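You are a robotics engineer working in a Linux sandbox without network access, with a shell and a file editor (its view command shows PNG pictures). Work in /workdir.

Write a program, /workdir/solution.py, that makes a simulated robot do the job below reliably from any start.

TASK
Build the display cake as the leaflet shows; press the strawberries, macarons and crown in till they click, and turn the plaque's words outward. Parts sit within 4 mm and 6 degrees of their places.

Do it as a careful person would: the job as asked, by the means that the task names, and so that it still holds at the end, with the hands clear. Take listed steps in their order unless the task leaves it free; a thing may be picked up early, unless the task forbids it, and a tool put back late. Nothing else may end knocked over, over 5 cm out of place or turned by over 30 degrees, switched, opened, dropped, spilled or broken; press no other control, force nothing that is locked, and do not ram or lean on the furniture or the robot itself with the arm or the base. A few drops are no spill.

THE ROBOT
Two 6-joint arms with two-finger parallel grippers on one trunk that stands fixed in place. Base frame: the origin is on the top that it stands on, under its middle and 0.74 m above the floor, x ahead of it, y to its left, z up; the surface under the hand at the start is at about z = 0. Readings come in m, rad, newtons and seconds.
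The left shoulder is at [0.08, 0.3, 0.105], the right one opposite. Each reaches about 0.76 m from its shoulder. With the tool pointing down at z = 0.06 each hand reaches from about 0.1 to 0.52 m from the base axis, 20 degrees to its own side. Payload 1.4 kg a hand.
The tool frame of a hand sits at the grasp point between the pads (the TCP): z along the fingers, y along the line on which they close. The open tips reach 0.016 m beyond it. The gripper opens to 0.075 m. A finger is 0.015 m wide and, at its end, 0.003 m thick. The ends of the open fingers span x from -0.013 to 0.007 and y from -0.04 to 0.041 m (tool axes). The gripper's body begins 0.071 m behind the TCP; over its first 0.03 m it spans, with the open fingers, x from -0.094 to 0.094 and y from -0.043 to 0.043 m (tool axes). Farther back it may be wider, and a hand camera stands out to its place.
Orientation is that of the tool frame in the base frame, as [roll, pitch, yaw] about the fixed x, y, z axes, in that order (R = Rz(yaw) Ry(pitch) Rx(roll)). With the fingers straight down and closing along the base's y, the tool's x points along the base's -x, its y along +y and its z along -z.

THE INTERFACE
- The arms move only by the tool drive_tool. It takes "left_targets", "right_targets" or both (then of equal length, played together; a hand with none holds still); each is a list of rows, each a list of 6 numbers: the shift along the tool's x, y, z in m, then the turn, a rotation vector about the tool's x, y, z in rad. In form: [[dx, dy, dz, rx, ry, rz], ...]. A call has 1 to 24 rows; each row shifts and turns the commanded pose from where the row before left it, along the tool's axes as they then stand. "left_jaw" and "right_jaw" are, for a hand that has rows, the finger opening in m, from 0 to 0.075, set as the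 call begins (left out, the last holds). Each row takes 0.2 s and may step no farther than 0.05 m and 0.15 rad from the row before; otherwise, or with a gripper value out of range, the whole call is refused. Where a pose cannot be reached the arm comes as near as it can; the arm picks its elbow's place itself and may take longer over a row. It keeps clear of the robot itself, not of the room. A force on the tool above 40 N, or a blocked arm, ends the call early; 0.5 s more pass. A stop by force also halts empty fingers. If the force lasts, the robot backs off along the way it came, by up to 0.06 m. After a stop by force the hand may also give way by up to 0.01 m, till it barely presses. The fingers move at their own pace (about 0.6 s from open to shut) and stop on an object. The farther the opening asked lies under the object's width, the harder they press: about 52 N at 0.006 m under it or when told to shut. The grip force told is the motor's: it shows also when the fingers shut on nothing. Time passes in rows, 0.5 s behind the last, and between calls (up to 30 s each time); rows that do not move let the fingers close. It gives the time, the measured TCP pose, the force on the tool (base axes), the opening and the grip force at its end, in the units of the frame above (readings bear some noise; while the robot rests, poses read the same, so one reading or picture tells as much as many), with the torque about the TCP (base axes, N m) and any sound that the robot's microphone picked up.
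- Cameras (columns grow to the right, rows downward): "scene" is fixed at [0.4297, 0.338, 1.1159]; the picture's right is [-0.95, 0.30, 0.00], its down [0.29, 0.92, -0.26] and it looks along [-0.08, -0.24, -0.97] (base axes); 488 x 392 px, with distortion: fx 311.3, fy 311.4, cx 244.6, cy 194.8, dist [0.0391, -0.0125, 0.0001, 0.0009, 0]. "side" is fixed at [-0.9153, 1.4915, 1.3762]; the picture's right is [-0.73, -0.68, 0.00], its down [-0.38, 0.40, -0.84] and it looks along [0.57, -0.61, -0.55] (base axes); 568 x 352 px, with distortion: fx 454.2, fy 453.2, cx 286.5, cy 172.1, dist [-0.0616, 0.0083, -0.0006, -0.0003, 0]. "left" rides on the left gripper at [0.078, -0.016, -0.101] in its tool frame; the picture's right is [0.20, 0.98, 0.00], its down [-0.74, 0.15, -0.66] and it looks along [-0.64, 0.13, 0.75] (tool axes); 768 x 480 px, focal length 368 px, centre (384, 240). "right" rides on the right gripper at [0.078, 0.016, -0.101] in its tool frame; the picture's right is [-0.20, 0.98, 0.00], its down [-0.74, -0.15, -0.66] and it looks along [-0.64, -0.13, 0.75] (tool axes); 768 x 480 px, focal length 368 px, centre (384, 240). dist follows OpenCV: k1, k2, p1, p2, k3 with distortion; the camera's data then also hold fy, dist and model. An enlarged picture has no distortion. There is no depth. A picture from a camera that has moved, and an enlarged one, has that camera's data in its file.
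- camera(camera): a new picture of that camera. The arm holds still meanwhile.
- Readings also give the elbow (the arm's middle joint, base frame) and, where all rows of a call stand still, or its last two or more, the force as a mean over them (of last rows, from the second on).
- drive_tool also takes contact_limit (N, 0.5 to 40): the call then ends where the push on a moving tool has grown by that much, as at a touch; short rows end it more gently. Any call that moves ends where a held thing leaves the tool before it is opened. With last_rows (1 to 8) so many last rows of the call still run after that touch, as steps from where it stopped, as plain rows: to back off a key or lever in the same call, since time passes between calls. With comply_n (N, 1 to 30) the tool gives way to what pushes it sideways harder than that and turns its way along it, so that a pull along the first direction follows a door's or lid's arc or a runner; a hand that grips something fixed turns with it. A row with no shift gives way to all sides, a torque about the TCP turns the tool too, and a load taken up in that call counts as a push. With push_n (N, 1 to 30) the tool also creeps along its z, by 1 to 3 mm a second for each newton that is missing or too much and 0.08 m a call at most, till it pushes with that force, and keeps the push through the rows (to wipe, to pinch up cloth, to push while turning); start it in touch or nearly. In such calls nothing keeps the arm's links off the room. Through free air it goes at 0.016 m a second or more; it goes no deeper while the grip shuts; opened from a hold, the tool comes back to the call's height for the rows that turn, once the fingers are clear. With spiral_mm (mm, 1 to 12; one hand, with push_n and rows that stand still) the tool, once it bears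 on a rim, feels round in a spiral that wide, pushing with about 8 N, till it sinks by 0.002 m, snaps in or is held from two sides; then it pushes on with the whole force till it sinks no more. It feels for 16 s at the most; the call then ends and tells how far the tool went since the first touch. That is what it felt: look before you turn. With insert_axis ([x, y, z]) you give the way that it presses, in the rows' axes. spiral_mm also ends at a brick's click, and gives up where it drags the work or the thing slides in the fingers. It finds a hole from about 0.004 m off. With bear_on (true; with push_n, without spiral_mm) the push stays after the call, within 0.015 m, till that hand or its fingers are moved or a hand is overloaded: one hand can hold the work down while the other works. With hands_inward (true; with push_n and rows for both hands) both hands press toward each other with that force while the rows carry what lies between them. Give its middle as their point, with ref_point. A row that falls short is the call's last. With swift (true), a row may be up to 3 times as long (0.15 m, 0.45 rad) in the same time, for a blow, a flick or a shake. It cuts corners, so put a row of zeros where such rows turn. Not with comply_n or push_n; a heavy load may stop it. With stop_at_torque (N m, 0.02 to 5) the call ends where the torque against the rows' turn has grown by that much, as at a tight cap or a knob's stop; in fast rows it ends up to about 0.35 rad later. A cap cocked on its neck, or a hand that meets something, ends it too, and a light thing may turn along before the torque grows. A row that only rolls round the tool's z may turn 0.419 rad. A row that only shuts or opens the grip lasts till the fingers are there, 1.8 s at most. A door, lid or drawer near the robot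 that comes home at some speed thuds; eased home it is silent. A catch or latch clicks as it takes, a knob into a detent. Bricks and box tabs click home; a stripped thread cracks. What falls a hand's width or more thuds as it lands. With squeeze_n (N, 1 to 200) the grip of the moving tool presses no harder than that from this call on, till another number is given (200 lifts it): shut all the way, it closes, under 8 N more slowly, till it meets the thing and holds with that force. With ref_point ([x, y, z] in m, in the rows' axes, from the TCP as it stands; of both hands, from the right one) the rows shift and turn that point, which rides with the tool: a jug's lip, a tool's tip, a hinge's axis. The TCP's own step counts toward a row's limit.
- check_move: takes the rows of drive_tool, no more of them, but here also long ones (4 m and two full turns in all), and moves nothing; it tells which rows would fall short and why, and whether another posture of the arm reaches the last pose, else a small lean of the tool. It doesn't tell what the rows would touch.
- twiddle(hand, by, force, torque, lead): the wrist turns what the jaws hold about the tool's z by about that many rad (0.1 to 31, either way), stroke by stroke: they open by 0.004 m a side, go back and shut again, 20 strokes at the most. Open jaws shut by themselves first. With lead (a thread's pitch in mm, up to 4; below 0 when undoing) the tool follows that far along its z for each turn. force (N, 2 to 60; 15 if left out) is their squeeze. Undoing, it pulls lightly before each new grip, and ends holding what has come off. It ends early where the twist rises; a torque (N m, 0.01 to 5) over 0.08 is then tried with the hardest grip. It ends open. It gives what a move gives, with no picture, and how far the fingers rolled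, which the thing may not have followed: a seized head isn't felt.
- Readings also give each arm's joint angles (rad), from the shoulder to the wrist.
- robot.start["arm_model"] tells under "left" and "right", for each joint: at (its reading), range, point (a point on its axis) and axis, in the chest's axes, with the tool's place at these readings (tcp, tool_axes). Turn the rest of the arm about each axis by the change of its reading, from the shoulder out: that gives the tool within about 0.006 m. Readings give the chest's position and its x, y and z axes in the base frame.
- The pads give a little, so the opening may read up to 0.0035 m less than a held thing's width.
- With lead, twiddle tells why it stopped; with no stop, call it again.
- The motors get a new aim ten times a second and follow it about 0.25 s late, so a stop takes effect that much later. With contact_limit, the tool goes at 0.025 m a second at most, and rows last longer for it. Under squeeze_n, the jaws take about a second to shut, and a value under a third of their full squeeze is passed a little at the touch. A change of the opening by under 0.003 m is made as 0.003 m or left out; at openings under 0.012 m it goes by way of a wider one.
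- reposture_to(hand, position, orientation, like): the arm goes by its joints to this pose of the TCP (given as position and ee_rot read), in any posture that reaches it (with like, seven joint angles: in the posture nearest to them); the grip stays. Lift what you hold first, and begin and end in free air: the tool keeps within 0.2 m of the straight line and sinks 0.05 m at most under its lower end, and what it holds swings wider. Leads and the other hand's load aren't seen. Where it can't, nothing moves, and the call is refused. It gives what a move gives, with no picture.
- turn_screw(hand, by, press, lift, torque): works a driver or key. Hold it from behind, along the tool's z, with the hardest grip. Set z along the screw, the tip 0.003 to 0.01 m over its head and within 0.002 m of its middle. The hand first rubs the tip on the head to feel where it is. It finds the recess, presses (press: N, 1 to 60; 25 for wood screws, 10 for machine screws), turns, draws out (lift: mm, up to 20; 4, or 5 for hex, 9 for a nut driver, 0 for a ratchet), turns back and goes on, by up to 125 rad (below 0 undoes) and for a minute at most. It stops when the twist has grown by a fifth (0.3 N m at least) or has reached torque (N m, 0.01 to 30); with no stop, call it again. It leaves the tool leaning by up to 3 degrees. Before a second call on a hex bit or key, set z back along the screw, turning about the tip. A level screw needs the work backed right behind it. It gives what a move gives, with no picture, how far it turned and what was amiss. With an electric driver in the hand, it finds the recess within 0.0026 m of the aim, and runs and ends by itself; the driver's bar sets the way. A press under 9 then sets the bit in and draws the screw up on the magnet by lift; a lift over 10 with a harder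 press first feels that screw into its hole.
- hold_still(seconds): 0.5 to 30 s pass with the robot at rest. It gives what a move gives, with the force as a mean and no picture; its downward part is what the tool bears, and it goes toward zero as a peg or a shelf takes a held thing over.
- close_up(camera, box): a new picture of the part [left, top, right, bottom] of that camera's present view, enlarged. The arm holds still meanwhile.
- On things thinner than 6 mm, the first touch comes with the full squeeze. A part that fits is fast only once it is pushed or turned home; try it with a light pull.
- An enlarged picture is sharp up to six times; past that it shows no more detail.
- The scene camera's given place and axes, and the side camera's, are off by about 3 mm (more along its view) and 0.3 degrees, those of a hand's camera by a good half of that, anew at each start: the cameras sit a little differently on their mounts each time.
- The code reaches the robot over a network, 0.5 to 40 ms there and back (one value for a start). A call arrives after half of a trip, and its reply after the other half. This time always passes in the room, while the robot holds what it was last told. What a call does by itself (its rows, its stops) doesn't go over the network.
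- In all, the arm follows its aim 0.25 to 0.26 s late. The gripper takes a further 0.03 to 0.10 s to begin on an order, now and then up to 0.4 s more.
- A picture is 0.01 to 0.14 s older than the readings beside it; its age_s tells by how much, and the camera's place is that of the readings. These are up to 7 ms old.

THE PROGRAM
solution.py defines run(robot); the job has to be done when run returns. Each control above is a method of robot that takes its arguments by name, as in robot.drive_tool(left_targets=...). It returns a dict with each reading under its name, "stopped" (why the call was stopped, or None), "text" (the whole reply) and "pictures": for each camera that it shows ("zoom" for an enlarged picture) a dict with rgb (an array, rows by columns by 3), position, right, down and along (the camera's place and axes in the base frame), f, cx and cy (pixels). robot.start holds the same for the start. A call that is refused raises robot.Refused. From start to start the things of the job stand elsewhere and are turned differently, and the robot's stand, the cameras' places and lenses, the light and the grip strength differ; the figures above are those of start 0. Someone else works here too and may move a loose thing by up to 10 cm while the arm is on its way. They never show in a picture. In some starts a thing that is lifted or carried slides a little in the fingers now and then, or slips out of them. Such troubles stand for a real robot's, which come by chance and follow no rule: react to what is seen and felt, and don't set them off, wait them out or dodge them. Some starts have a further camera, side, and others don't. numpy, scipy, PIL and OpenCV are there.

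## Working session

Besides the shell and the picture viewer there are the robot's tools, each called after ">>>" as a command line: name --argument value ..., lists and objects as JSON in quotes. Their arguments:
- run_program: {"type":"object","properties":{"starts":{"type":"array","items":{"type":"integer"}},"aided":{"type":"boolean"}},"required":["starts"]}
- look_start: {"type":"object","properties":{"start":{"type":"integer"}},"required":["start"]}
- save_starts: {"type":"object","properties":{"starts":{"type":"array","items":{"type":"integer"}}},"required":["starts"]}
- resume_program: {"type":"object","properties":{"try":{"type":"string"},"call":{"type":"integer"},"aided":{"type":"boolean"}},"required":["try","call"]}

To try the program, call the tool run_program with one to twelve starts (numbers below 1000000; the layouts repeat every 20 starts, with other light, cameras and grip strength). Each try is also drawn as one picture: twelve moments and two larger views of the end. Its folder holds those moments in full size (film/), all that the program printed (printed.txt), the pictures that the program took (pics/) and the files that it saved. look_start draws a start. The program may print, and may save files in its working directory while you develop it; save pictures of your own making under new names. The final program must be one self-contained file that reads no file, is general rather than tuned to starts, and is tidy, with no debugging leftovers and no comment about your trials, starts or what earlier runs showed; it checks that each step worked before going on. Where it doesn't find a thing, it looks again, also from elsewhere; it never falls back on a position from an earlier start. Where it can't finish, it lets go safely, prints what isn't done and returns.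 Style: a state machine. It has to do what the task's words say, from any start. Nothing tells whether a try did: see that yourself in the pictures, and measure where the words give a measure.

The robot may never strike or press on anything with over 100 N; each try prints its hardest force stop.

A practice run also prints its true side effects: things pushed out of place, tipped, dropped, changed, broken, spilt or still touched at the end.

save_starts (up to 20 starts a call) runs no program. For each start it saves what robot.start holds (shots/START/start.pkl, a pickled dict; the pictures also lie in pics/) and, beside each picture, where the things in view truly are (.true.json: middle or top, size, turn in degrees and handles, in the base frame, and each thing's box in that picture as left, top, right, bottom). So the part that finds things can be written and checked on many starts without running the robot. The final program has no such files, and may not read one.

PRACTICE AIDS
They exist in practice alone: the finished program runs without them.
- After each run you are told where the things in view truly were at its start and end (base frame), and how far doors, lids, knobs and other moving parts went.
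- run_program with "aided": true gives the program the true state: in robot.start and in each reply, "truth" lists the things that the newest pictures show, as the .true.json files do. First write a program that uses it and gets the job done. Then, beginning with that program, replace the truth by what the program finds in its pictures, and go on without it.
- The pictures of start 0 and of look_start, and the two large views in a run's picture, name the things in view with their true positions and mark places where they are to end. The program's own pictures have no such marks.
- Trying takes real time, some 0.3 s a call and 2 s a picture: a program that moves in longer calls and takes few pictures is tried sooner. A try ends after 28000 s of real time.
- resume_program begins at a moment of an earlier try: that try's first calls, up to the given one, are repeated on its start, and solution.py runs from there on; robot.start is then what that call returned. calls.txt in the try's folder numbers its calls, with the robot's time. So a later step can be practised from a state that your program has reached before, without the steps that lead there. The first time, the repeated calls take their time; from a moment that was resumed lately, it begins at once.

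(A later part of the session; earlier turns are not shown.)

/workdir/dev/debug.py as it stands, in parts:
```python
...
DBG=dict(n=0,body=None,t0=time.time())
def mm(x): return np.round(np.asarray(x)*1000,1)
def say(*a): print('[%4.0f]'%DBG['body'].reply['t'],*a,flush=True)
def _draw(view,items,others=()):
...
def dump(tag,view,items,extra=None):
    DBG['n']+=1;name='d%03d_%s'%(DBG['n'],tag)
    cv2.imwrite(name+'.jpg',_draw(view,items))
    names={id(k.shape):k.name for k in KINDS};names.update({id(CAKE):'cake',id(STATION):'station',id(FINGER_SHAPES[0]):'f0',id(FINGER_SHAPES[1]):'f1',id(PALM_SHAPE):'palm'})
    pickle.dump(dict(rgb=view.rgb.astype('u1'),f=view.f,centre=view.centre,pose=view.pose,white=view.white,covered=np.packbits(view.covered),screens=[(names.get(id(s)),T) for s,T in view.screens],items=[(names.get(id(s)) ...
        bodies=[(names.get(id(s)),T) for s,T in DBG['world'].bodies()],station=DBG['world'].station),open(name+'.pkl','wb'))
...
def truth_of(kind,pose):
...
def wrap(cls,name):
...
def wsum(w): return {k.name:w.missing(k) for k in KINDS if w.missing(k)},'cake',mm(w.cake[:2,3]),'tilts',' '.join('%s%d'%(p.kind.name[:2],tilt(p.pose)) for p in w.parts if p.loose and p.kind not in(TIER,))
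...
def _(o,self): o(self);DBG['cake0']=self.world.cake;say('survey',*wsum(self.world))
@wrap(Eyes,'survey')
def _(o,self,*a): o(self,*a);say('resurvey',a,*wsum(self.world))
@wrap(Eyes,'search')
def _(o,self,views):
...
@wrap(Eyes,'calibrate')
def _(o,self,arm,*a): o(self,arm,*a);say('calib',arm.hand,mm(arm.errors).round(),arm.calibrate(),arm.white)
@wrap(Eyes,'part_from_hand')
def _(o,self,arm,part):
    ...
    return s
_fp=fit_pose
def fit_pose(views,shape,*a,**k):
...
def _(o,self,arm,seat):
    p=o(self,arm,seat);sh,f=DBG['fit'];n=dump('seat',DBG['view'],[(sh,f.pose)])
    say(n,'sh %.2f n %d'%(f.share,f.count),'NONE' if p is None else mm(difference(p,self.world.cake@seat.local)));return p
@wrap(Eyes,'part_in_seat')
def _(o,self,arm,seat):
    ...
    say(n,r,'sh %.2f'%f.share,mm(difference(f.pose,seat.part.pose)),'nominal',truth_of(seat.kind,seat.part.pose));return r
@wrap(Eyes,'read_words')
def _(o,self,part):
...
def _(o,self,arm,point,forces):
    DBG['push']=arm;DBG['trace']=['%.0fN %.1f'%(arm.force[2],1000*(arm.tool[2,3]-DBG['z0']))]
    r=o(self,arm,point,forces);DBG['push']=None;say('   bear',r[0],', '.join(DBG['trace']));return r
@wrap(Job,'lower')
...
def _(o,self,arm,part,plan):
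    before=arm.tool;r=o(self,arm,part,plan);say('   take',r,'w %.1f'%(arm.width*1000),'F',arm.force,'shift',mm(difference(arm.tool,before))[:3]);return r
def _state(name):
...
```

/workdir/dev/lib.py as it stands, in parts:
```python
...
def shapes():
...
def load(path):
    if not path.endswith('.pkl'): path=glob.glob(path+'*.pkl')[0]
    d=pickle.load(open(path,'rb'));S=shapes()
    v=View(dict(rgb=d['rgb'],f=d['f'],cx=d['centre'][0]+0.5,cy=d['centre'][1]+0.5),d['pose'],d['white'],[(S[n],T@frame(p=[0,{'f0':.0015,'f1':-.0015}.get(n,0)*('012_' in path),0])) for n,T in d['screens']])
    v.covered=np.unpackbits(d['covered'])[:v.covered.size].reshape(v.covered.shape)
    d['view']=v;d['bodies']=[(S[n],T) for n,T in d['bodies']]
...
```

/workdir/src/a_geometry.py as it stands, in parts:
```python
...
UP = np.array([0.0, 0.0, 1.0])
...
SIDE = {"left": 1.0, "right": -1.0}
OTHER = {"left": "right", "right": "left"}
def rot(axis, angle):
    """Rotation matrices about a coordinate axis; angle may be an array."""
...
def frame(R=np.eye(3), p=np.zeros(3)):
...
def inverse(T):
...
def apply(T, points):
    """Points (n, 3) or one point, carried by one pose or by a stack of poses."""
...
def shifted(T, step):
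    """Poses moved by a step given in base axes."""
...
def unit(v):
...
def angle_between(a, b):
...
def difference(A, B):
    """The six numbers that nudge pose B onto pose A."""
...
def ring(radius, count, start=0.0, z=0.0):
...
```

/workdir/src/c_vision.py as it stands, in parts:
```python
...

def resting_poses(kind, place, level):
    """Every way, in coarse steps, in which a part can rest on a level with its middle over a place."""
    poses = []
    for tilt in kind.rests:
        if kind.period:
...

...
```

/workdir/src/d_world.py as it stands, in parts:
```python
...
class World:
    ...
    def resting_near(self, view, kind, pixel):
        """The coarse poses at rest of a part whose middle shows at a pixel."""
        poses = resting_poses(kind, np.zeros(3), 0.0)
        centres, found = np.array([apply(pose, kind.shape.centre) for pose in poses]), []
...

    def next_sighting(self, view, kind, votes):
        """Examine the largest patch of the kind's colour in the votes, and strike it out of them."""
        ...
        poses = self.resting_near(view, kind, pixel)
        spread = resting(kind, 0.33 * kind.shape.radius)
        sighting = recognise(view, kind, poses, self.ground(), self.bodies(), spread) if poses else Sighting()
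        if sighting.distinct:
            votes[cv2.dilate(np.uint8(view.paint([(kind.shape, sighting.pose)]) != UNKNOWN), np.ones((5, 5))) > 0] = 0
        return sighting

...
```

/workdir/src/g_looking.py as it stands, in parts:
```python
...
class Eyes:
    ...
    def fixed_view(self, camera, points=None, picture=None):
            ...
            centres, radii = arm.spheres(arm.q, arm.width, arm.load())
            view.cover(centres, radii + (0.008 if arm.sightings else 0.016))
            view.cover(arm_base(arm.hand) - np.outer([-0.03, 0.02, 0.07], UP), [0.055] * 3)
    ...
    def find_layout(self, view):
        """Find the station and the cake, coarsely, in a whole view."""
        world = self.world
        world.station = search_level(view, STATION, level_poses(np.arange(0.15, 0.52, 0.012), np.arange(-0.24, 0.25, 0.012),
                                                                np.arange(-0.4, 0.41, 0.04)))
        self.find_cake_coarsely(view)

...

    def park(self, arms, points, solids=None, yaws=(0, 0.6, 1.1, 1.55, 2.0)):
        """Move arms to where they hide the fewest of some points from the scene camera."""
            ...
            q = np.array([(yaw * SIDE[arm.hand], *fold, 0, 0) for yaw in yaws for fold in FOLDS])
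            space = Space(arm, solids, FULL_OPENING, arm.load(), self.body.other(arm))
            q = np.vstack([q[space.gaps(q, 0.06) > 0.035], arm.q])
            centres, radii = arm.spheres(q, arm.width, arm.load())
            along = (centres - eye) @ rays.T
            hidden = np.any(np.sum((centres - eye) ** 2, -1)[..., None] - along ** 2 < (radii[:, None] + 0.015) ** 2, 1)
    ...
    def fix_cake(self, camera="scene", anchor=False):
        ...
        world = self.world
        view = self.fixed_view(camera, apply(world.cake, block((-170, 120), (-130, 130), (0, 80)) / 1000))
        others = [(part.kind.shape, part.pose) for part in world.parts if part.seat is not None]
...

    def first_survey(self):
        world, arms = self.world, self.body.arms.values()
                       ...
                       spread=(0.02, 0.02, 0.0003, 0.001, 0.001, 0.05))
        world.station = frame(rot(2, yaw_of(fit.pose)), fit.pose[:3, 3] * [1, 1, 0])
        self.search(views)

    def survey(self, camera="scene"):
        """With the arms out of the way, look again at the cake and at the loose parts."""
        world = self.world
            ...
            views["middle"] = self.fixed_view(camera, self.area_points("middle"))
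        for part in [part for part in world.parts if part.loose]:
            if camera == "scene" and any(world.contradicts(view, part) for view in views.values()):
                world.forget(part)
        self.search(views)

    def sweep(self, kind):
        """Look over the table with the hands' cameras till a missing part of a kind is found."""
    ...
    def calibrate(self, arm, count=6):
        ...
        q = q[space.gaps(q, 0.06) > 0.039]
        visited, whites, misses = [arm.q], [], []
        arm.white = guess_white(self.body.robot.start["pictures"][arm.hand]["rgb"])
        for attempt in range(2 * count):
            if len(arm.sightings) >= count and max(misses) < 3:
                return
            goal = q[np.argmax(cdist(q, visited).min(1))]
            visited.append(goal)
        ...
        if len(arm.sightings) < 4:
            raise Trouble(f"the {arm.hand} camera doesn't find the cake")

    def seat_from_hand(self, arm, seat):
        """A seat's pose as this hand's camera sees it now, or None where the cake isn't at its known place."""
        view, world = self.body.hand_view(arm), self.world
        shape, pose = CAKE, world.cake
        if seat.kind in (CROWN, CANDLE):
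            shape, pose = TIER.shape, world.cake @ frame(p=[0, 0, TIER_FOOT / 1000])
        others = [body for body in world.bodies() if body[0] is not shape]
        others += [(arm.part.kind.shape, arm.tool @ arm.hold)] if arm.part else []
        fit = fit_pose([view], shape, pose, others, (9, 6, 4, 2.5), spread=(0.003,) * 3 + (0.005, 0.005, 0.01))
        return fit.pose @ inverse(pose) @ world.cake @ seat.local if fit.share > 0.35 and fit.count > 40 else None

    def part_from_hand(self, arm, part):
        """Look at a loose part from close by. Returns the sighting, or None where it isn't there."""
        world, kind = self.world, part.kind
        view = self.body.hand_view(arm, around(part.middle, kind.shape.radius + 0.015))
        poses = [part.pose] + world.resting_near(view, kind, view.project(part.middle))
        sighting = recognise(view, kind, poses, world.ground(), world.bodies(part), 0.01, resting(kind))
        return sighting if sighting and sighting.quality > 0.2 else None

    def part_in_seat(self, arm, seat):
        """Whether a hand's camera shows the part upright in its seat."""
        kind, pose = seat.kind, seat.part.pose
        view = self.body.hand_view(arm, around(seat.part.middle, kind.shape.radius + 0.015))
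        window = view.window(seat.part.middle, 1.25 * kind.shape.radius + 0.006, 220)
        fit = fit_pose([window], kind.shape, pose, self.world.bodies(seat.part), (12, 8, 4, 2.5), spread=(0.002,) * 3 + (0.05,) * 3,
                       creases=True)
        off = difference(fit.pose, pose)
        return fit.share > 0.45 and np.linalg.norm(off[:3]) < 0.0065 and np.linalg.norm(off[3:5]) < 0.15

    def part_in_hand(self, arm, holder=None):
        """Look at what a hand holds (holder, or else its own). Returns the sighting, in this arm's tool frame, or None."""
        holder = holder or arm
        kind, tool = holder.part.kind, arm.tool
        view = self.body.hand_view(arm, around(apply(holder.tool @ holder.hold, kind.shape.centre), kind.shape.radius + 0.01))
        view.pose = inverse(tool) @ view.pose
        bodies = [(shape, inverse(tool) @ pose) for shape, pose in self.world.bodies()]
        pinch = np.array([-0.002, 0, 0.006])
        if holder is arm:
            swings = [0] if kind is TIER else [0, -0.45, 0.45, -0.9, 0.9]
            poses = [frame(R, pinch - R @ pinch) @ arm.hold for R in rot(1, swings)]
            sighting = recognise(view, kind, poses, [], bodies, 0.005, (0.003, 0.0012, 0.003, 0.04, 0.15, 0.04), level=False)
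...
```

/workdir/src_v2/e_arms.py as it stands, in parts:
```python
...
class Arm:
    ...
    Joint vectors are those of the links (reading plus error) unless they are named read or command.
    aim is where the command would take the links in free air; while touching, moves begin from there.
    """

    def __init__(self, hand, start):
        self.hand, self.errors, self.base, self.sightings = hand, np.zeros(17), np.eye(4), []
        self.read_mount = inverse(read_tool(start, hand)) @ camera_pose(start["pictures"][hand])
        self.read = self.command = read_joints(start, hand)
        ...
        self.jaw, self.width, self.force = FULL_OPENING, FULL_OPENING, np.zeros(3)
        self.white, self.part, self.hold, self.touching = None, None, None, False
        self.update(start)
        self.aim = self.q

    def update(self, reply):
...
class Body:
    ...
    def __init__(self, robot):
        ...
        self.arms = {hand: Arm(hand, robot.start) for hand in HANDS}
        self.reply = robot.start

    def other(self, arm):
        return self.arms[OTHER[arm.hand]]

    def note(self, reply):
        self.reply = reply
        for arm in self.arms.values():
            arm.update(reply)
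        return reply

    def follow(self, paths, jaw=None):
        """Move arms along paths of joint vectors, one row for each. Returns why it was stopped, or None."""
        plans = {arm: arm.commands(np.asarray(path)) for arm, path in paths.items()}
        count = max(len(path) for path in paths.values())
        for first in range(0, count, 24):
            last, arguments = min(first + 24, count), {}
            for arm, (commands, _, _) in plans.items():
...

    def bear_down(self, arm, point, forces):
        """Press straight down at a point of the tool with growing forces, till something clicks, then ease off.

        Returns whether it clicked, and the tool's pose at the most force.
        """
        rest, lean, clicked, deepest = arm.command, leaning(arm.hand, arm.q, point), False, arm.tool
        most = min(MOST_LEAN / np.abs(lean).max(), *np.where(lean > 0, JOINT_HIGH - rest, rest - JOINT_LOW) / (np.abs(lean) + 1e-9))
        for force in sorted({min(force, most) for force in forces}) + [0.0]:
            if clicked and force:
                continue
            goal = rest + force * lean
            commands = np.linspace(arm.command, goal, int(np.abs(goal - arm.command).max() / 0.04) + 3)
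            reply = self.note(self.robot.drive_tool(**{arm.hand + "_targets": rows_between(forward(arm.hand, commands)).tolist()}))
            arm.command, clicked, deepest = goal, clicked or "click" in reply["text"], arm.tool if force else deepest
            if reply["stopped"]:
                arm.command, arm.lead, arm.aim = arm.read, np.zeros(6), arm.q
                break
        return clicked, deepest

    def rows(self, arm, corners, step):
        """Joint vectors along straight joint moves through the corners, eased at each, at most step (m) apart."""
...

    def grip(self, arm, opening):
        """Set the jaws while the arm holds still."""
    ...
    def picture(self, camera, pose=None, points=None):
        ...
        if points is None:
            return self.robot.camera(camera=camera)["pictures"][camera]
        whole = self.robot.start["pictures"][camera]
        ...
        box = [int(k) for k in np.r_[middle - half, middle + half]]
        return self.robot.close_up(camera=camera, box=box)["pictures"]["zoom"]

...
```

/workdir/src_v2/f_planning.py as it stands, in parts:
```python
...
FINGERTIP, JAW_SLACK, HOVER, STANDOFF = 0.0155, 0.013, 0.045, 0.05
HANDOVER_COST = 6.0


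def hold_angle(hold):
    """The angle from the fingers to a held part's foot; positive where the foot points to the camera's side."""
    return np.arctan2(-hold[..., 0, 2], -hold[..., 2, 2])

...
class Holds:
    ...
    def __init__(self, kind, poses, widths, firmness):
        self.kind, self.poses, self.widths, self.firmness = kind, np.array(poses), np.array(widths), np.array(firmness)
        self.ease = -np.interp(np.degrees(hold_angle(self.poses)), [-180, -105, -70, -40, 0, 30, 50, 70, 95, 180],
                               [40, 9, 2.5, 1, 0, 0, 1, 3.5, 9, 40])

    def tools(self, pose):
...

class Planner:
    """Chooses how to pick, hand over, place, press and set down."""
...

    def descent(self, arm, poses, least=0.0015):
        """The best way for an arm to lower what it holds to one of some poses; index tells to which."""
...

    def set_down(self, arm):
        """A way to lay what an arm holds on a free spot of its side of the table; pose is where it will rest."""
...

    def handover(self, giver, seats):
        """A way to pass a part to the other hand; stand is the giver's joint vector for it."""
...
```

View /workdir/view/a.png

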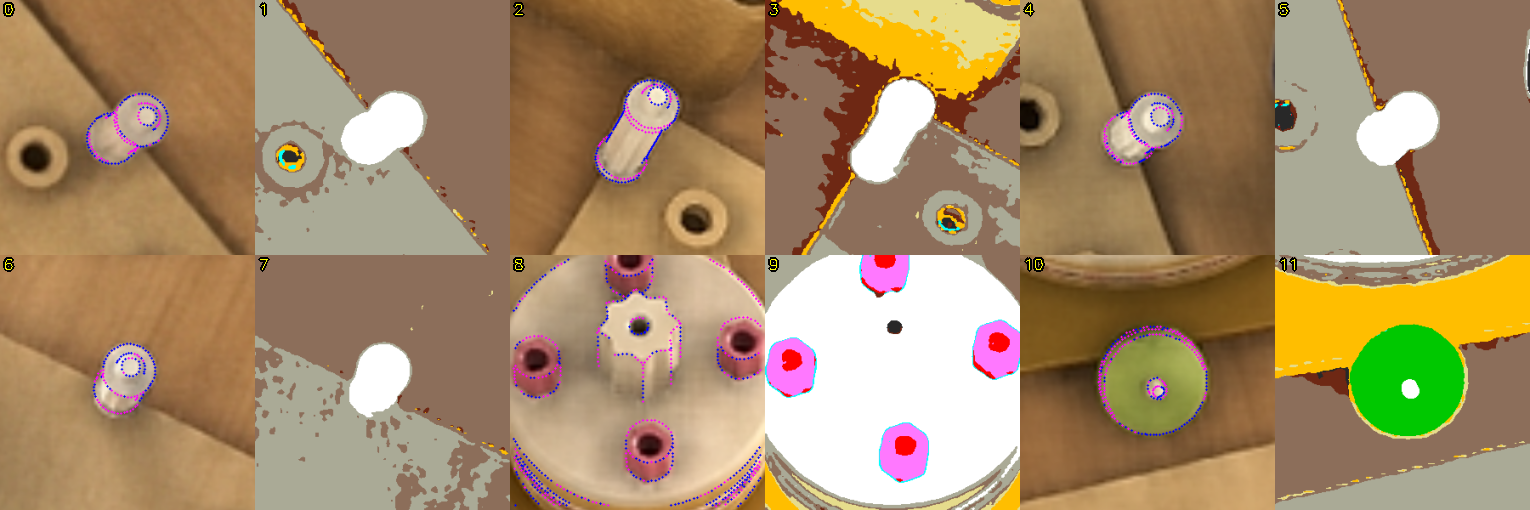

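```bash
cd /workdir && python3 - <<'E'
p='src/d_world.py';s=open(p).read()
s=s.replace('''        spread = resting(kind, 0.33 * kind.shape.radius)
        sighting = recognise(view, kind, poses, self.ground(), self.bodies(), spread) if poses else Sighting()
        if sighting.distinct:
''','''        spread = resting(kind, 0.33 * kind.shape.radius)
        sighting = recognise(view, kind, poses, self.ground(), self.bodies(), spread) if poses else Sighting()
        if sighting.distinct:
            sighting.pose = self.grounded(view, kind, sighting.pose)
''')
s=s.replace('''    def next_sighting(self''','''    def grounded(self, view, kind, pose):
        """A part's pose, drawn along the line of sight out of a top that it would be sunk into."""
        points, ray = apply(pose, kind.shape.points), view.eye - pose[:3, 3]
        sunk = np.percentile(np.nan_to_num(self.levels(points)) - points[:, 2], 97)
        return shifted(pose, ray * sunk / ray[2]) if 0.004 < sunk < 0.012 else pose

    def next_sighting(self''')
open(p,'w').write(s)

p='src/c_vision.py';s=open(p).read()
s=s.replace('''def resting_poses(kind, place, level):
    """Every way, in coarse steps, in which a part can rest on a level with its middle over a place."""
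    poses = []
    for tilt in kind.rests:''','''def resting_poses(kind, place, level, tilts):
    """Every way, in coarse steps, in which a part can rest at some tilts on a level, with its middle over a place."""
    poses = []
    for tilt in tilts:''')
open(p,'w').write(s)
p='src/d_world.py';s=open(p).read()
s=s.replace("resting_poses(kind, np.zeros(3), 0.0)","resting_poses(kind, np.zeros(3), 0.0, kind.rests)")
open(p,'w').write(s)

p='src/e_arms.py';s=open(p).read()
s=s.replace('''    aim is where the command would take the links in free air; while touching, moves begin from there.
''','''    aim is where the command would take the links in free air; while touching, moves begin from there.
    retreat is the pose to which the tool can go straight back while it is among things.
''')
s=s.replace('''        self.hand, self.errors, self.base, self.sightings = hand, np.zeros(17), np.eye(4), []
''','''        self.hand = hand
        self.forget_errors()
''')
s=s.replace('''        self.white, self.part, self.hold, self.touching = None, None, None, False
        self.update(start)
        self.aim = self.q
''','''        self.white, self.part, self.hold, self.touching, self.retreat = None, None, None, False, None
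        self.update(start)
        self.aim = self.q

    def forget_errors(self):
        self.errors, self.base, self.sightings, self.calibrated = np.zeros(17), np.eye(4), [], False
''')
s=s.replace('''        self.reply = robot.start

''','''        self.reply, self.clicks = robot.start, 0

''')
s=s.replace('''    def note(self, reply):
        self.reply = reply
        for arm in self.arms.values():
            arm.update(reply)
        return reply
''','''    def note(self, reply):
        self.reply = self.listen(reply)
        for arm in self.arms.values():
            arm.update(reply)
        return reply

    def listen(self, reply):
        sounds = reply["text"].partition("heard:")[2].partition("\\n")[0]
        self.clicks += "snap" in sounds or "click" in sounds
        return reply
''')
a=s.index("    def bear_down(");b=s.index("    def rows(self")
s=s[:a]+'''    def bear_down(self, arm, point, forces):
        """Press straight down at a point of the tool with growing forces, till something clicks, then ease off.

        Returns the tool's pose at the most force.
        """
        rest, lean, clicks, deepest = arm.command, leaning(arm.hand, arm.q, point), self.clicks, arm.tool
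        most = min(MOST_LEAN / np.abs(lean).max(), *np.where(lean > 0, JOINT_HIGH - rest, rest - JOINT_LOW) / (np.abs(lean) + 1e-9))
        for force in sorted({min(force, most) for force in forces}) + [0.0]:
            if self.clicks > clicks and force:
                continue
            goal = rest + force * lean
            commands = np.linspace(arm.command, goal, int(np.abs(goal - arm.command).max() / 0.04) + 3)
            reply = self.note(self.robot.drive_tool(**{arm.hand + "_targets": rows_between(forward(arm.hand, commands)).tolist()}))
            arm.command, deepest = goal, arm.tool if force else deepest
            if reply["stopped"]:
                arm.command, arm.lead, arm.aim = arm.read, np.zeros(6), arm.q
                break
        return deepest

'''+s[b:]
s=s.replace('''    def grip(self, arm, opening):''','''    def touch(self, arm):
        """From here on the tool may bear on something, so moves count from its aim, not from where it is."""
        arm.touching, arm.aim = True, arm.q

    def withdraw(self, arm):
        """Draw a tool straight back to its retreat, if it has one."""
        retreat, arm.retreat = arm.retreat, None
        try:
            if retreat is not None:
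                self.line(arm, retreat)
        finally:
            arm.touching = False

    def grip(self, arm, opening):''')
s=s.replace('''            return self.robot.camera(camera=camera)["pictures"][camera]''','''            return self.listen(self.robot.camera(camera=camera))["pictures"][camera]''')
s=s.replace('''        return self.robot.close_up(camera=camera, box=box)["pictures"]["zoom"]''','''        return self.listen(self.robot.close_up(camera=camera, box=box))["pictures"]["zoom"]''')
open(p,'w').write(s)

p='src/f_planning.py';s=open(p).read()
s=s.replace("HANDOVER_COST = 6.0\n","HANDOVER_COST, REGRIP_COST = 3.5, 18.0\n")
s=s.replace('''        self.ease = -np.interp(np.degrees(hold_angle(self.poses)), [-180, -105, -70, -40, 0, 30, 50, 70, 95, 180],
                               [40, 9, 2.5, 1, 0, 0, 1, 3.5, 9, 40])
''','''        angles = np.degrees(hold_angle(self.poses))
        self.ease = -np.interp(np.abs(angles) + 12 if kind is TIER else angles, *zip(*AWKWARDNESS))
''')
s=s.replace('''

def hold_angle(hold):''','''# How awkward it is to place a part at each hold angle, in degrees. At -40 the camera looks along its axis.
AWKWARDNESS = ((-180, 40), (-105, 12), (-70, 8), (-40, 8), (-15, 4), (0, 1), (12, 0), (30, 0), (50, 1), (70, 3.5), (95, 9), (180, 40))


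def hold_angle(hold):''')
a=s.index("class Planner:");b=s.index("    def descent(self")
s=s[:a]+'''def meetings(giver, kind, poses, width, merits):
    """Plans for the other hand to pinch a part that lies at one of the poses; their tools are in the giver's frame.

    merits tell what each of the kind's holds is worth to that hand.
    """
    holds, plans = all_holds(kind), []
    for i, pose in itertools.product(np.argsort(-merits)[:30], poses):
        if merits[i] > best_of(plans).merit - 3:
            tools = alike(kind, pose, 24) @ inverse(holds.poses[i])
            gaps = np.full(len(tools), 0.04)
            for back, retreat in ((0, None), (0, 0.0), (0.012, None), (0.03, None), (0, 0.015), (0, 0.035)):
                giving = hand_spheres(giver, width + (-0.002 if retreat is None else JAW_SLACK))
                taking = hand_spheres(OTHER[giver], holds.widths[i] + (JAW_SLACK if retreat is None else 0))
                gaps = np.minimum(gaps, sphere_gaps(apply(tools @ frame(p=-back * UP), taking[:, :3]), taking[:, 3],
                                                    giving[:, :3] - (retreat or 0) * UP, giving[:, 3]))
                tools, gaps = tools[gaps > 0.001], gaps[gaps > 0.001]
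            plans += [Plan(merits[i] + gap_merit(gap), None, tool, holds.poses[i], holds.widths[i]) for tool, gap in zip(tools, gaps)]
    return plans


class Prospects:
    """What each hold of a kind is worth to each arm on the way to a seat.

    A part goes there directly, by way of the other hand, or after being set down and gripped anew.
    Handovers count as hoped for until best() needs to know.
    """

    def __init__(self, kind, direct):
        self.kind, self.direct, self.hoped, self.known = kind, direct, {}, set()
        for hand, merits in direct.items():
            passed = -REGRIP_COST if kind is TIER else direct[OTHER[hand]].max() - HANDOVER_COST
            self.hoped[hand] = np.maximum(merits, max(passed, -REGRIP_COST))

    def best(self, hand, merits):
        """The hold whose prospect and given merit add up to the most, and that sum."""
        holds, hoped, direct = all_holds(self.kind), self.hoped[hand], self.direct[hand]
        while True:
            i = np.argmax(hoped + merits)
            if (hand, i) in self.known or hoped[i] <= max(direct[i], -REGRIP_COST) or not np.isfinite(merits[i]):
                return i, hoped[i] + merits[i]
            poses = [holds.poses[i]] + [flipped(self.kind, holds.poses[i])] * self.kind.reversible
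            meeting = best_of(meetings(hand, self.kind, poses, holds.widths[i], self.direct[OTHER[hand]] + holds.firmness))
            hoped[i] = max(direct[i], meeting.merit - HANDOVER_COST, -REGRIP_COST)
            self.known.add((hand, i))


class Planner:
    """Chooses how to pick, hand over, place, press and set down."""

    def __init__(self, body, world):
        self.body, self.world = body, world

    def placing_merits(self, arm, kind, seats):
        """For each hold of a kind, the merit of the best way to place it in one of the seats."""
        holds, solids = all_holds(kind), self.world.solids()
        rated = [rate_descents(arm, holds, holds.tools(self.world.cake @ seat.local), solids, holds.ease > -12) for seat in seats]
        return holds.ease + np.max(rated, (0, 2))

    def prospects(self, kind, seats):
        return Prospects(kind, {hand: self.placing_merits(arm, kind, seats) for hand, arm in self.body.arms.items()})

    def pick(self, part, arm, prospects, least=0.0015, turn_cost=0.0):
        kind, plans = part.kind, []
        holds, solids = all_holds(kind), self.world.solids([part])
        for pose in [part.pose] + [flipped(kind, part.pose)] * kind.reversible:
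            tools = holds.tools(pose)
            merits = rate_descents(arm, holds, tools, solids, least=least) + holds.firmness[:, None]
            merits -= turn_cost * np.sqrt(np.maximum(3 - np.einsum("...ij,ij", tools[..., :3, :3], arm.tool[:3, :3]), 0))
            i, merit = prospects.best(arm.hand, merits.max(1))
            plans.append(Plan(merit - 3 * part.failures, arm, tools[i, merits[i].argmax()], holds.poses[i], holds.widths[i],
                              part=part, least=least))
        return best_of(plans)

'''+s[b:]
a=s.index("    def set_down(self");b=s.index("    def handover(self")
s=s[:a]+'''    def free_spots(self, arm, radius):
        """Level spots on an arm's side of the table, far from other things and from each other."""
        world = self.world
        grid = np.stack(np.meshgrid(np.arange(-0.2, 0.1, 0.02), SIDE[arm.hand] * np.arange(0.17, 0.47, 0.02), 0.0), -1)
        spots = apply(world.station, grid.reshape(-1, 3))
        levels = world.levels(spots[:, None] + ring(radius + 0.01, 8))
        reach = np.linalg.norm((spots - arm_base(arm.hand))[:, :2], axis=1)
        spots = (spots + levels[:, :1] * UP)[(np.ptp(levels, axis=1) < 0.001) & (reach > 0.16) & (reach < 0.42)]
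        things = [solid for solid in world.solids() if solid.high[2] > 0.015]
        gaps, chosen = clearance(spots[:, None] + 0.015 * UP, np.array([radius]), things, 0.06), []
        for spot, gap in zip(spots[np.argsort(-gaps)], np.sort(-gaps)):
            if gap < 0 and all(np.linalg.norm(spot - other) > 0.05 for other in chosen):
                chosen.append(spot)
        return chosen[:4]

    def set_down(self, arm, prospects):
        """A way to lay what an arm holds where it can be gripped better, or at least safely; pose is where it will rest."""
        kind, plans = arm.part.kind, []
        rests = [tilt for tilt in kind.rests if tilt > 1 or kind not in (PILLAR, CANDLE, PLAQUE)]
        as_held = [abs(hold_angle(arm.hold))]
        for tilts, lift in ((rests, 0.0), (rests, 0.008), (as_held, 0.002), (as_held, 0.012)):
            for spot in self.free_spots(arm, kind.shape.radius):
                for pose in resting_poses(kind, spot, spot[2], tilts)[::2]:
                    plan = self.descent(arm, [shifted(pose, UP * lift)])
                    if plan:
                        again = best_of(self.pick(Part(kind, pose), other, prospects) for other in self.body.arms.values())
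                        plan.merit, plan.pose = plan.merit + 2 * max(again.merit, -30), pose
                        plans.append(plan)
                if len(plans) > 4:
                    break
            if plans:
                break
        return best_of(plans)

    def meetings(self, giver, seats):
        """The meetings for what an arm holds, best first; the taker's camera should see the part as it comes."""
        taker, kind = self.body.other(giver), giver.part.kind
        merits = self.placing_merits(taker, kind, seats) + all_holds(kind).firmness
        plans = sorted(meetings(giver.hand, kind, held(giver).poses, giver.width + 0.002, merits), key=lambda plan: -plan.merit)[:40]
        points = apply(giver.hold, kind.shape.points[::len(kind.shape.points) // 40 + 1])
        for plan in plans:
            eye = (plan.tool @ frame(p=-STANDOFF * UP) @ taker.mount)[:3, 3]
            plan.merit -= 5 * screened(eye, points, hand_bodies(np.eye(4), giver.width)).mean()
        return sorted(plans, key=lambda plan: -plan.merit)

'''+s[b:]
open(p,'w').write(s)

p='src/g_looking.py';s=open(p).read()
s=s.replace("view.cover(centres, radii + (0.008 if arm.sightings else 0.016))","view.cover(centres, radii + (0.008 if arm.calibrated else 0.016))")
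s=s.replace('''            space = Space(arm, solids, FULL_OPENING, arm.load(), self.body.other(arm))
            q = np.vstack([q[space.gaps(q, 0.06) > 0.035], arm.q])
''','''            space = Space(arm, solids, FULL_OPENING, arm.load(), self.body.other(arm))
            over_table = np.isfinite(self.world.levels(arm.tool_at(q)[:, None, :3, 3] + ring(0.05, 4))).all(1)
            q = np.vstack([q[(space.gaps(q, 0.06) > 0.035) & (over_table | (arm.part is None))], arm.q])
''')
s=s.replace("yaws=(0, 0.6, 1.1, 1.55, 2.0)):","yaws=(0, 0.3, 0.6, 1.1, 1.55, 2.0)):")
s=s.replace('''    def first_survey(self):''','''    def cake_stayed(self):
        """Whether the scene camera shows the cake where it was."""
        before = self.world.cake
        self.fix_cake()
        off = difference(self.world.cake, before)
        return np.linalg.norm(off[:3]) < 0.003 and abs(off[5]) < 0.02

    def first_survey(self):''')
s=s.replace('''fit.pose[:3, 3] * [1, 1, 0])
        self.search(views)
''','''fit.pose[:3, 3] * [1, 1, 0])
        world.parts = []
        world.find_in_racks(views.values())
        self.search(views)
''')
s=s.replace('''        """With the arms out of the way, look again at the cake and at the loose parts."""''','''        """With the arms out of the way, look again at the cake and at the parts that could have moved."""''')
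s=s.replace('''        for part in [part for part in world.parts if part.loose]:
            if camera == "scene" and any(world.contradicts(view, part) for view in views.values()):
''','''        for part in [part for part in world.parts if part.loose]:
            strength = 0.6 if part.kind in (CANDLE, PLAQUE) else 0.3
            if camera == "scene" and any(world.contradicts(view, part, strength) for view in views.values()):
''')
s=s.replace('''        visited, whites, misses = [arm.q], [], []
''','''        visited, whites, misses = [arm.q], [], []
''')
s=s.replace('''        world = self.world
        q = viewpoints(arm, apply(world.cake, [-0.02, 0, 0.06]), (0.2, 0.33))
''','''        world = self.world
        arm.forget_errors()
        q = viewpoints(arm, apply(world.cake, [-0.02, 0, 0.06]), (0.2, 0.33))
''')
s=s.replace('''            if len(arm.sightings) >= count and max(misses) < 3:
                return
''','''            if len(arm.sightings) >= count and max(misses) < 3:
                break
''')
s=s.replace('''            raise Trouble(f"the {arm.hand} camera doesn't find the cake")
''','''            raise Trouble(f"the {arm.hand} camera doesn't find the cake")
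        self.park([arm], self.table_points())
        arm.calibrated = self.cake_stayed()
''')
a=s.index("    def seat_from_hand(")
s=s[:a]+'''    def seat_from_hand(self, arm, seat):
        """A seat's pose as this hand's camera sees it now; where that shows too little, as the scene camera does."""
        view, world = self.body.hand_view(arm), self.world
        shape, pose = CAKE, world.cake
        if seat.kind in (CROWN, CANDLE):
            shape, pose = TIER.shape, world.cake @ frame(p=[0, 0, TIER_FOOT / 1000])
        others = [body for body in world.bodies() if body[0] is not shape]
        others += [(arm.part.kind.shape, arm.tool @ arm.hold)] if arm.part else []
        fit = fit_pose([view], shape, pose, others, (9, 6, 4, 2.5), spread=(0.003,) * 3 + (0.005, 0.005, 0.01 if shape is CAKE else 0.03))
        if fit.share > 0.45 and fit.count > 40:
            return fit.pose @ inverse(pose) @ world.cake @ seat.local
        if not self.cake_stayed():
            raise Trouble("the cake isn't where it was")
        return world.cake @ seat.local

    def part_from_hand(self, arm, part):
        """Look at a loose part from close by, and correct its pose. Returns whether it is there."""
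        world, kind = self.world, part.kind
        view = self.body.hand_view(arm, around(part.middle, kind.shape.radius + 0.015))
        poses = [part.pose] + world.resting_near(view, kind, view.project(part.middle))
        sighting = recognise(view, kind, poses, world.ground(), world.bodies(part), resting(kind), True, part.pose)
        if sighting:
            about_face = kind is PLAQUE and sighting.pose[:3, 0] @ part.pose[:3, 0] < 0
            part.pose = world.grounded(view, kind, sighting.pose) @ frame(rot(2, np.pi * about_face))
        return bool(sighting)

    def part_in_seat(self, arm, seat):
        """Whether a hand's camera shows the part upright in its seat: from where it is, or else from elsewhere."""
        part = seat.part
        for toward in (None, unit(part.middle * [1, 1, 0] - self.world.cake[:3, 3] + 0.03 * UP), UP):
            arm = arm if toward is None else self.visit(part.middle, toward, without=part)
            if arm and self.world.in_seat(self.body.hand_view(arm, around(part.middle, part.kind.shape.radius + 0.015)), seat):
                return True
        return False

    def part_in_hand(self, arm, holder):
        """Look with an arm's camera at what it or the other one holds. Returns the sighting, in this arm's tool frame."""
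        kind, tool = holder.part.kind, arm.tool
        view = self.body.hand_view(arm, around(apply(holder.tool @ holder.hold, kind.shape.centre), kind.shape.radius + 0.01))
        view.pose = inverse(tool) @ view.pose
        bodies = [(shape, inverse(tool) @ pose) for shape, pose in self.world.bodies()]
        if holder is arm:
            return held_sighting(view, kind, arm.hold, bodies)
        giver = inverse(tool) @ holder.tool
        pose = giver @ holder.hold
        return recognise(view, kind, [pose], [], bodies + hand_bodies(giver, holder.width), (0.004,) * 3 + (0.06,) * 3, False, pose)

    def read_words(self, part):
        """Look at a face of the plaque. Returns whether its words are on its -x face, or None where it isn't there."""
        arm = self.visit(part.middle, part.pose[:3, 0], without=part)
        if arm is None:
            raise Trouble("no camera gets a view of the plaque's face")
        if not self.part_from_hand(arm, part):
            return None
        view = self.body.hand_view(arm, around(part.middle, 0.04))
        side = np.sign(apply(inverse(part.pose), view.eye)[0])
        y, z = np.meshgrid(np.linspace(-0.02, 0.02, 50), np.linspace(0.013, 0.034, 30))
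        face = view.project(apply(part.pose, np.stack([0 * y + 0.003 * side, y, z], -1)))
        brightness = sample(view.rgb, face).mean(-1)
        written = np.mean(brightness > np.percentile(brightness, 30) + 0.25 * view.white.mean()) > 0.06
        return written == (side < 0)
'''
open(p,'w').write(s)
E
cat > src/h_job.py <<'E'


# ---------------------------------------------------------------- the job

State = enum.Enum("State", "SURVEY CALIBRATE CHOOSE SEARCH READ PICK INSPECT HAND_OVER PLACE CHECK PRESS SET_DOWN "
                           "RECOVER REVIEW FINISH DONE")

PRESS_FORCES = (8, 13, 18, 23, 28, 32)
PROBES = np.vstack([np.zeros((2, 3)), ring(0.0025, 4, 0.4), ring(0.0045, 6)])
EMPTY_WIDTH = 0.0015
MOST_TROUBLES, MOST_ATTEMPTS = 40, 10


class Job:
    """The state machine. Each state is a method that returns the next state; a Trouble leads to RECOVER."""

    def __init__(self, robot):
        self.body, self.world = Body(robot), World()
        self.eyes, self.planner = Eyes(self.body, self.world), Planner(self.body, self.world)
        self.arms = list(self.body.arms.values())
        self.arm, self.plan, self.seat, self.prospects, self.step = None, None, None, None, None
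        self.troubles, self.searches, self.handovers, self.presses = 0, 0, 0, 0

    def run(self):
        state = State.SURVEY
        while state is not State.DONE:
            try:
                state = getattr(self, state.name.lower())()
            except (Trouble, self.body.robot.Refused) as trouble:
                print(f"{state.name.lower()}: {trouble}")
                self.troubles += 1
                if self.troubles < MOST_TROUBLES and state is not State.FINISH:
                    state = State.RECOVER
                else:
                    self.troubles = max(self.troubles, MOST_TROUBLES)
                    state = State.FINISH if self.troubles < MOST_TROUBLES + 4 else State.DONE
        self.report()

    # ---- helpers

    def open_seats(self):
        """The unfinished seats of the leaflet's present step."""
        seats = [seat for seat in self.world.seats if not seat.done and not seat.given_up]
        return [seat for seat in seats if seat.kind is seats[0].kind]

    def empty_seats(self, kind):
        return [seat for seat in self.world.seats if seat.kind is kind and seat.part is None and not seat.given_up]

    def give_up(self, seats):
        """Leave seats unfinished, and with them those that rest on them."""
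        above = {PILLAR: (TIER, CROWN, CANDLE), TIER: (CROWN, CANDLE)}.get(seats[0].kind, ())
        for seat in self.world.seats:
            seat.given_up = seat.given_up or seat in seats or seat.kind in above

    def go(self, arm, q, jaw=None):
        """Move an arm through free air to a joint vector."""
        space = Space(arm, self.world.solids(), max(arm.width, jaw or 0), arm.load(), self.body.other(arm))
        route = space.route(arm.q, q) or space.route(arm.q, q, 0.008)
        if route is None:
            raise Trouble(f"no free way for the {arm.hand} arm")
        self.body.travel({arm: route}, jaw)

    def hover(self, arm, tool, jaw=None, height=HOVER):
        self.eyes.make_way(arm)
        self.go(arm, arm.joints(shifted(tool, UP * height)), jaw)

    def take(self, arm, part, plan):
        """Shut the jaws on a part, and check by their opening that they have it."""
        self.body.grip(arm, 0.0)
        if not max(plan.width - 0.0075, EMPTY_WIDTH) < arm.width < plan.width + 0.004:
            self.body.grip(arm, plan.width + JAW_SLACK)
            raise Trouble(f"the {arm.hand} fingers missed the {part.kind.name}")
        arm.part, arm.hold, part.holder, self.arm = part, plan.hold, arm, arm

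    def release(self, arm):
        """Open the jaws and draw the hand back."""
        self.body.grip(arm, arm.width + 0.002 + JAW_SLACK)
        if arm.part.holder is arm:
            arm.part.holder = None
        arm.part = None
        self.body.withdraw(arm)

    def look_at_hold(self, arm):
        if arm.width < EMPTY_WIDTH:
            raise Trouble(f"the {arm.part.kind.name} has left the fingers")
        sighting = self.eyes.part_in_hand(arm, arm)
        if sighting:
            arm.hold = sighting.pose

    def lower(self, arm, tool, kind):
        """Lower a held part gently towards a tool pose. Returns whether it went into the hole."""
        body, clicks = self.body, self.body.clicks
        body.line(arm, shifted(tool, UP * (kind.entry + 0.004)))
        body.settle(arm, shifted(tool, UP * (kind.entry + 0.003)), 0.0005, 4)
        body.touch(arm)
        body.line(arm, shifted(tool, -UP * 0.002), 0.005)
        deepest = body.bear_down(arm, arm.hold[:3, 3], (4.0 if kind.clicks or kind is TIER else 2.0,))
        return deepest[2, 3] - tool[2, 3] < kind.entry - 0.0045 or (kind.clicks and body.clicks > clicks)

    def look_further(self, kind, stage):
        """Look for a part: from above, from the side, then from close by."""
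        if stage % 3 == 0:
            self.eyes.survey()
        elif stage % 3 == 1 and "side" in self.eyes.poses:
            self.eyes.survey("side")
        elif stage % 3 == 2 and self.world.missing(kind):
            self.eyes.sweep(kind)

    # ---- states

    def survey(self):
        self.eyes.first_survey()
        return State.CALIBRATE

    def calibrate(self):
        """Learn each arm's errors, then account for every part, so that none stands unseen in the arms' way."""
        arm = next((arm for arm in self.arms if not arm.calibrated), None)
        if arm:
            self.eyes.make_way(arm)
            self.eyes.calibrate(arm)
            if not arm.calibrated:
                raise Trouble("the cake was moved")
            return State.CALIBRATE
        for kind, stage in itertools.product(KINDS, range(3)):
            if self.world.missing(kind) and self.step is None:
                self.look_further(kind, stage)
        return State.CHOOSE

    def choose(self):
        seats = self.open_seats()
        step, self.step = self.step, seats[0].kind if seats else State.FINISH
        if step not in (None, self.step):
            return State.REVIEW
        if not seats:
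            return State.FINISH
        self.seat = next((seat for seat in seats if seat.part), None)
        if self.seat:
            return State.PRESS
        parts = [part for part in self.world.parts if part.kind is self.step and part.loose and part.failures < MOST_ATTEMPTS]
        if parts and not parts[0].words_known:
            self.plan = Plan(part=parts[0])
            return State.READ
        self.prospects = self.planner.prospects(self.step, seats)
        for least in (0.0015, -0.003):
            self.plan = best_of(self.planner.pick(part, arm, self.prospects, least) for part in parts for arm in self.arms)
            if self.plan:
                return State.PICK
        return State.SEARCH

    def search(self):
        """Look again for a part that is missing or can't be reached."""
        self.searches += 1
        if self.searches > 6:
            self.give_up(self.open_seats())
            self.searches = 0
        else:
            self.look_further(self.step, self.searches - 1)
        return State.CHOOSE

    def read(self):
        """Find out on which face of the plaque its words are."""
        part = self.plan.part
        part.failures += 1
        outward = self.eyes.read_words(part)
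        if outward is None:
            self.world.forget(part)
        else:
            part.pose, part.words_known = part.pose @ frame(rot(2, 0.0 if outward else np.pi)), True
        return State.CHOOSE

    def pick(self):
        plan, body = self.plan, self.body
        arm, part = plan.arm, plan.part
        part.failures += 1
        for _ in range(3):
            self.hover(arm, plan.tool, plan.width + JAW_SLACK + 0.012)
            if not self.eyes.part_from_hand(arm, part):
                self.world.forget(part)
                raise Trouble(f"the {part.kind.name} isn't where it was")
            plan = self.planner.pick(part, arm, self.prospects, plan.least, turn_cost=4.0)
            if not plan:
                return State.CHOOSE
            away = difference(shifted(plan.tool, UP * HOVER), arm.tool)
            if np.linalg.norm(away[:3]) < 0.015 and np.linalg.norm(away[3:]) < 0.3:
                break
        else:
            self.hover(arm, plan.tool)
        arm.retreat = shifted(plan.tool, UP * HOVER)
        body.line(arm, shifted(plan.tool, UP * 0.035), jaw=plan.width + JAW_SLACK)
        body.line(arm, plan.tool)
        body.settle(arm, plan.tool, 0.001, 2)
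        self.take(arm, part, plan)
        body.withdraw(arm)
        self.handovers = 0
        return State.INSPECT

    def inspect(self):
        """See how the part lies in the fingers, and decide how to go on with it."""
        arm, part = self.arm, self.arm.part
        self.look_at_hold(arm)
        seats = self.empty_seats(part.kind)
        if not seats or part.failures >= MOST_ATTEMPTS:
            return State.SET_DOWN
        self.plan = self.planner.place(arm, seats)
        if self.plan.merit < -HANDOVER_COST - 4 and self.handovers < 3 and part.kind is not TIER:
            handover = self.planner.handover(arm, seats)
            if handover.merit - HANDOVER_COST + 2 > self.plan.merit:
                self.plan = handover
                return State.HAND_OVER
        if self.plan.merit < -REGRIP_COST and part.failures > 3:
            self.plan = self.planner.place(arm, seats, -0.001)
        elif self.plan.merit < -REGRIP_COST:
            return State.SET_DOWN
        if not self.plan:
            return State.SET_DOWN
        self.seat = seats[self.plan.index]
        return State.PLACE

    def hand_over(self):
        plan, body, giver = self.plan, self.body, self.arm
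        taker, part, back = plan.arm, giver.part, frame(p=-STANDOFF * UP)
        self.handovers += 1
        self.eyes.make_way(giver)
        self.go(giver, plan.stand)
        self.go(taker, taker.joints(plan.tool @ back), plan.width + JAW_SLACK + 0.012)
        sighting = self.eyes.part_in_hand(taker, giver)
        if not sighting:
            raise Trouble(f"the {taker.hand} camera doesn't find the {part.kind.name} in the other hand")
        pose = taker.tool @ sighting.pose
        if plan.hold[:3, 2] @ sighting.pose[:3, 2] < 0 and part.kind.reversible:
            pose = flipped(part.kind, pose)
        tool = nearest_tool(part.kind, pose, plan.hold, plan.tool)
        taker.retreat = tool @ back
        body.line(taker, tool @ frame(p=-0.035 * UP), jaw=plan.width + JAW_SLACK)
        body.line(taker, tool)
        body.settle(taker, tool, 0.001, 2)
        self.take(taker, part, plan)
        taker.retreat, giver.retreat, giver.touching = None, giver.tool_at(giver.aim) @ back, True
        self.release(giver)
        return State.INSPECT

    def place(self):
        """Carry the part to its seat, line it up by eye, feel that it goes in, and press it home if it should click."""
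        arm, seat, body, tool = self.arm, self.seat, self.body, self.plan.tool
        part, kind, clicks = arm.part, seat.kind, body.clicks
        part.failures += 1
        arm.hold = self.plan.hold
        self.hover(arm, tool)
        for probe in PROBES:
            target = self.eyes.seat_from_hand(arm, seat)
            self.look_at_hold(arm)
            before, tool = tool, nearest_tool(kind, target, arm.hold, tool)
            if np.linalg.norm(difference(tool, before)[3:]) > 0.3:
                body.withdraw(arm)
                return State.INSPECT
            arm.retreat, seat.tried = shifted(tool, UP * HOVER), True
            body.line(arm, shifted(tool, UP * (kind.entry + 0.02)))
            if self.lower(arm, shifted(tool, probe), kind):
                break
            body.line(arm, shifted(tool, UP * (kind.entry + 0.02)))
            arm.touching = False
        else:
            raise Trouble(f"the {kind.name} doesn't go into its seat")
        if kind.clicks and body.clicks == clicks:
            body.bear_down(arm, arm.hold[:3, 3], PRESS_FORCES)
        self.world.fill(seat, part)
        seat.clicked, self.presses, self.searches = body.clicks > clicks, 0, 0
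        body.line(arm, arm.tool)
        self.release(arm)
        return State.CHOOSE if kind.clicks and seat.clicked else State.CHECK

    def check(self):
        if not self.eyes.part_in_seat(self.arm, self.seat):
            self.world.forget(self.seat.part)
            raise Trouble(f"the {self.seat.kind.name} isn't in its seat")
        return State.CHOOSE

    def press(self):
        """Press a part that hasn't clicked yet with the shut fingertips."""
        seat, body, clicks = self.seat, self.body, self.body.clicks
        self.presses += 1
        plan = best_of(self.planner.press(arm, seat) for arm in self.arms)
        if not plan or self.presses > 3:
            self.give_up([seat])
            return State.CHOOSE
        arm = self.arm = plan.arm
        self.hover(arm, plan.tool, 0.03, 0.025)
        tool = shifted(plan.tool, (self.eyes.seat_from_hand(arm, seat) - seat.part.pose)[:3, 3])
        arm.retreat = shifted(tool, UP * 0.025)
        body.grip(arm, 0.0)
        body.settle(arm, shifted(tool, UP * 0.012), 0.0007)
        body.touch(arm)
        body.line(arm, tool, 0.005)
        body.bear_down(arm, plan.point, PRESS_FORCES)
        seat.clicked = body.clicks > clicks
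        body.withdraw(arm)
        body.grip(arm, FULL_OPENING)
        return State.CHOOSE if seat.clicked else State.CHECK

    def set_down(self):
        arm, body = self.arm, self.body
        plan = self.planner.set_down(arm, self.prospects)
        if not plan:
            raise Trouble(f"no place to set the {arm.part.kind.name} down")
        self.hover(arm, plan.tool)
        arm.retreat = shifted(plan.tool, UP * HOVER)
        body.settle(arm, shifted(plan.tool, UP * 0.006))
        body.touch(arm)
        body.line(arm, shifted(plan.tool, -UP * 0.002))
        arm.part.pose = plan.pose
        self.release(arm)
        return State.CHOOSE

    def recover(self):
        """Get the hands into free air, find out what they still hold, and look at the table again."""
        if not self.world.parts:
            return State.SURVEY
        self.clear_hands()
        self.eyes.survey()
        self.arm = next((arm for arm in self.arms if arm.part), None)
        return State.INSPECT if self.arm else State.CALIBRATE

    def clear_hands(self):
        for arm in self.arms:
            if arm.part and arm.part.seat:
                self.release(arm)
            elif arm.part:
                self.body.grip(arm, 0.0)
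                if arm.width < EMPTY_WIDTH:
                    self.world.forget(arm.part)
                    arm.part = None
                    self.body.grip(arm, 0.02)
            self.body.withdraw(arm)

    def review(self):
        """After each of the leaflet's steps, see that what stands loose in its seat is still there."""
        view = self.eyes.survey()
        for seat in self.world.seats:
            if seat.part and not seat.clicked and self.world.contradicts(view, seat.part):
                self.seat, self.arm = seat, None
                self.check()
        return State.CHOOSE

    def finish(self):
        self.clear_hands()
        for self.arm in self.arms:
            if self.arm.part:
                self.set_down()
        if self.world.parts:
            self.eyes.park(self.arms, self.eyes.table_points())
        return State.DONE

    def report(self):
        undone = [seat.kind.name + (" (not clicked home)" if seat.part else "") for seat in self.world.seats if not seat.done]
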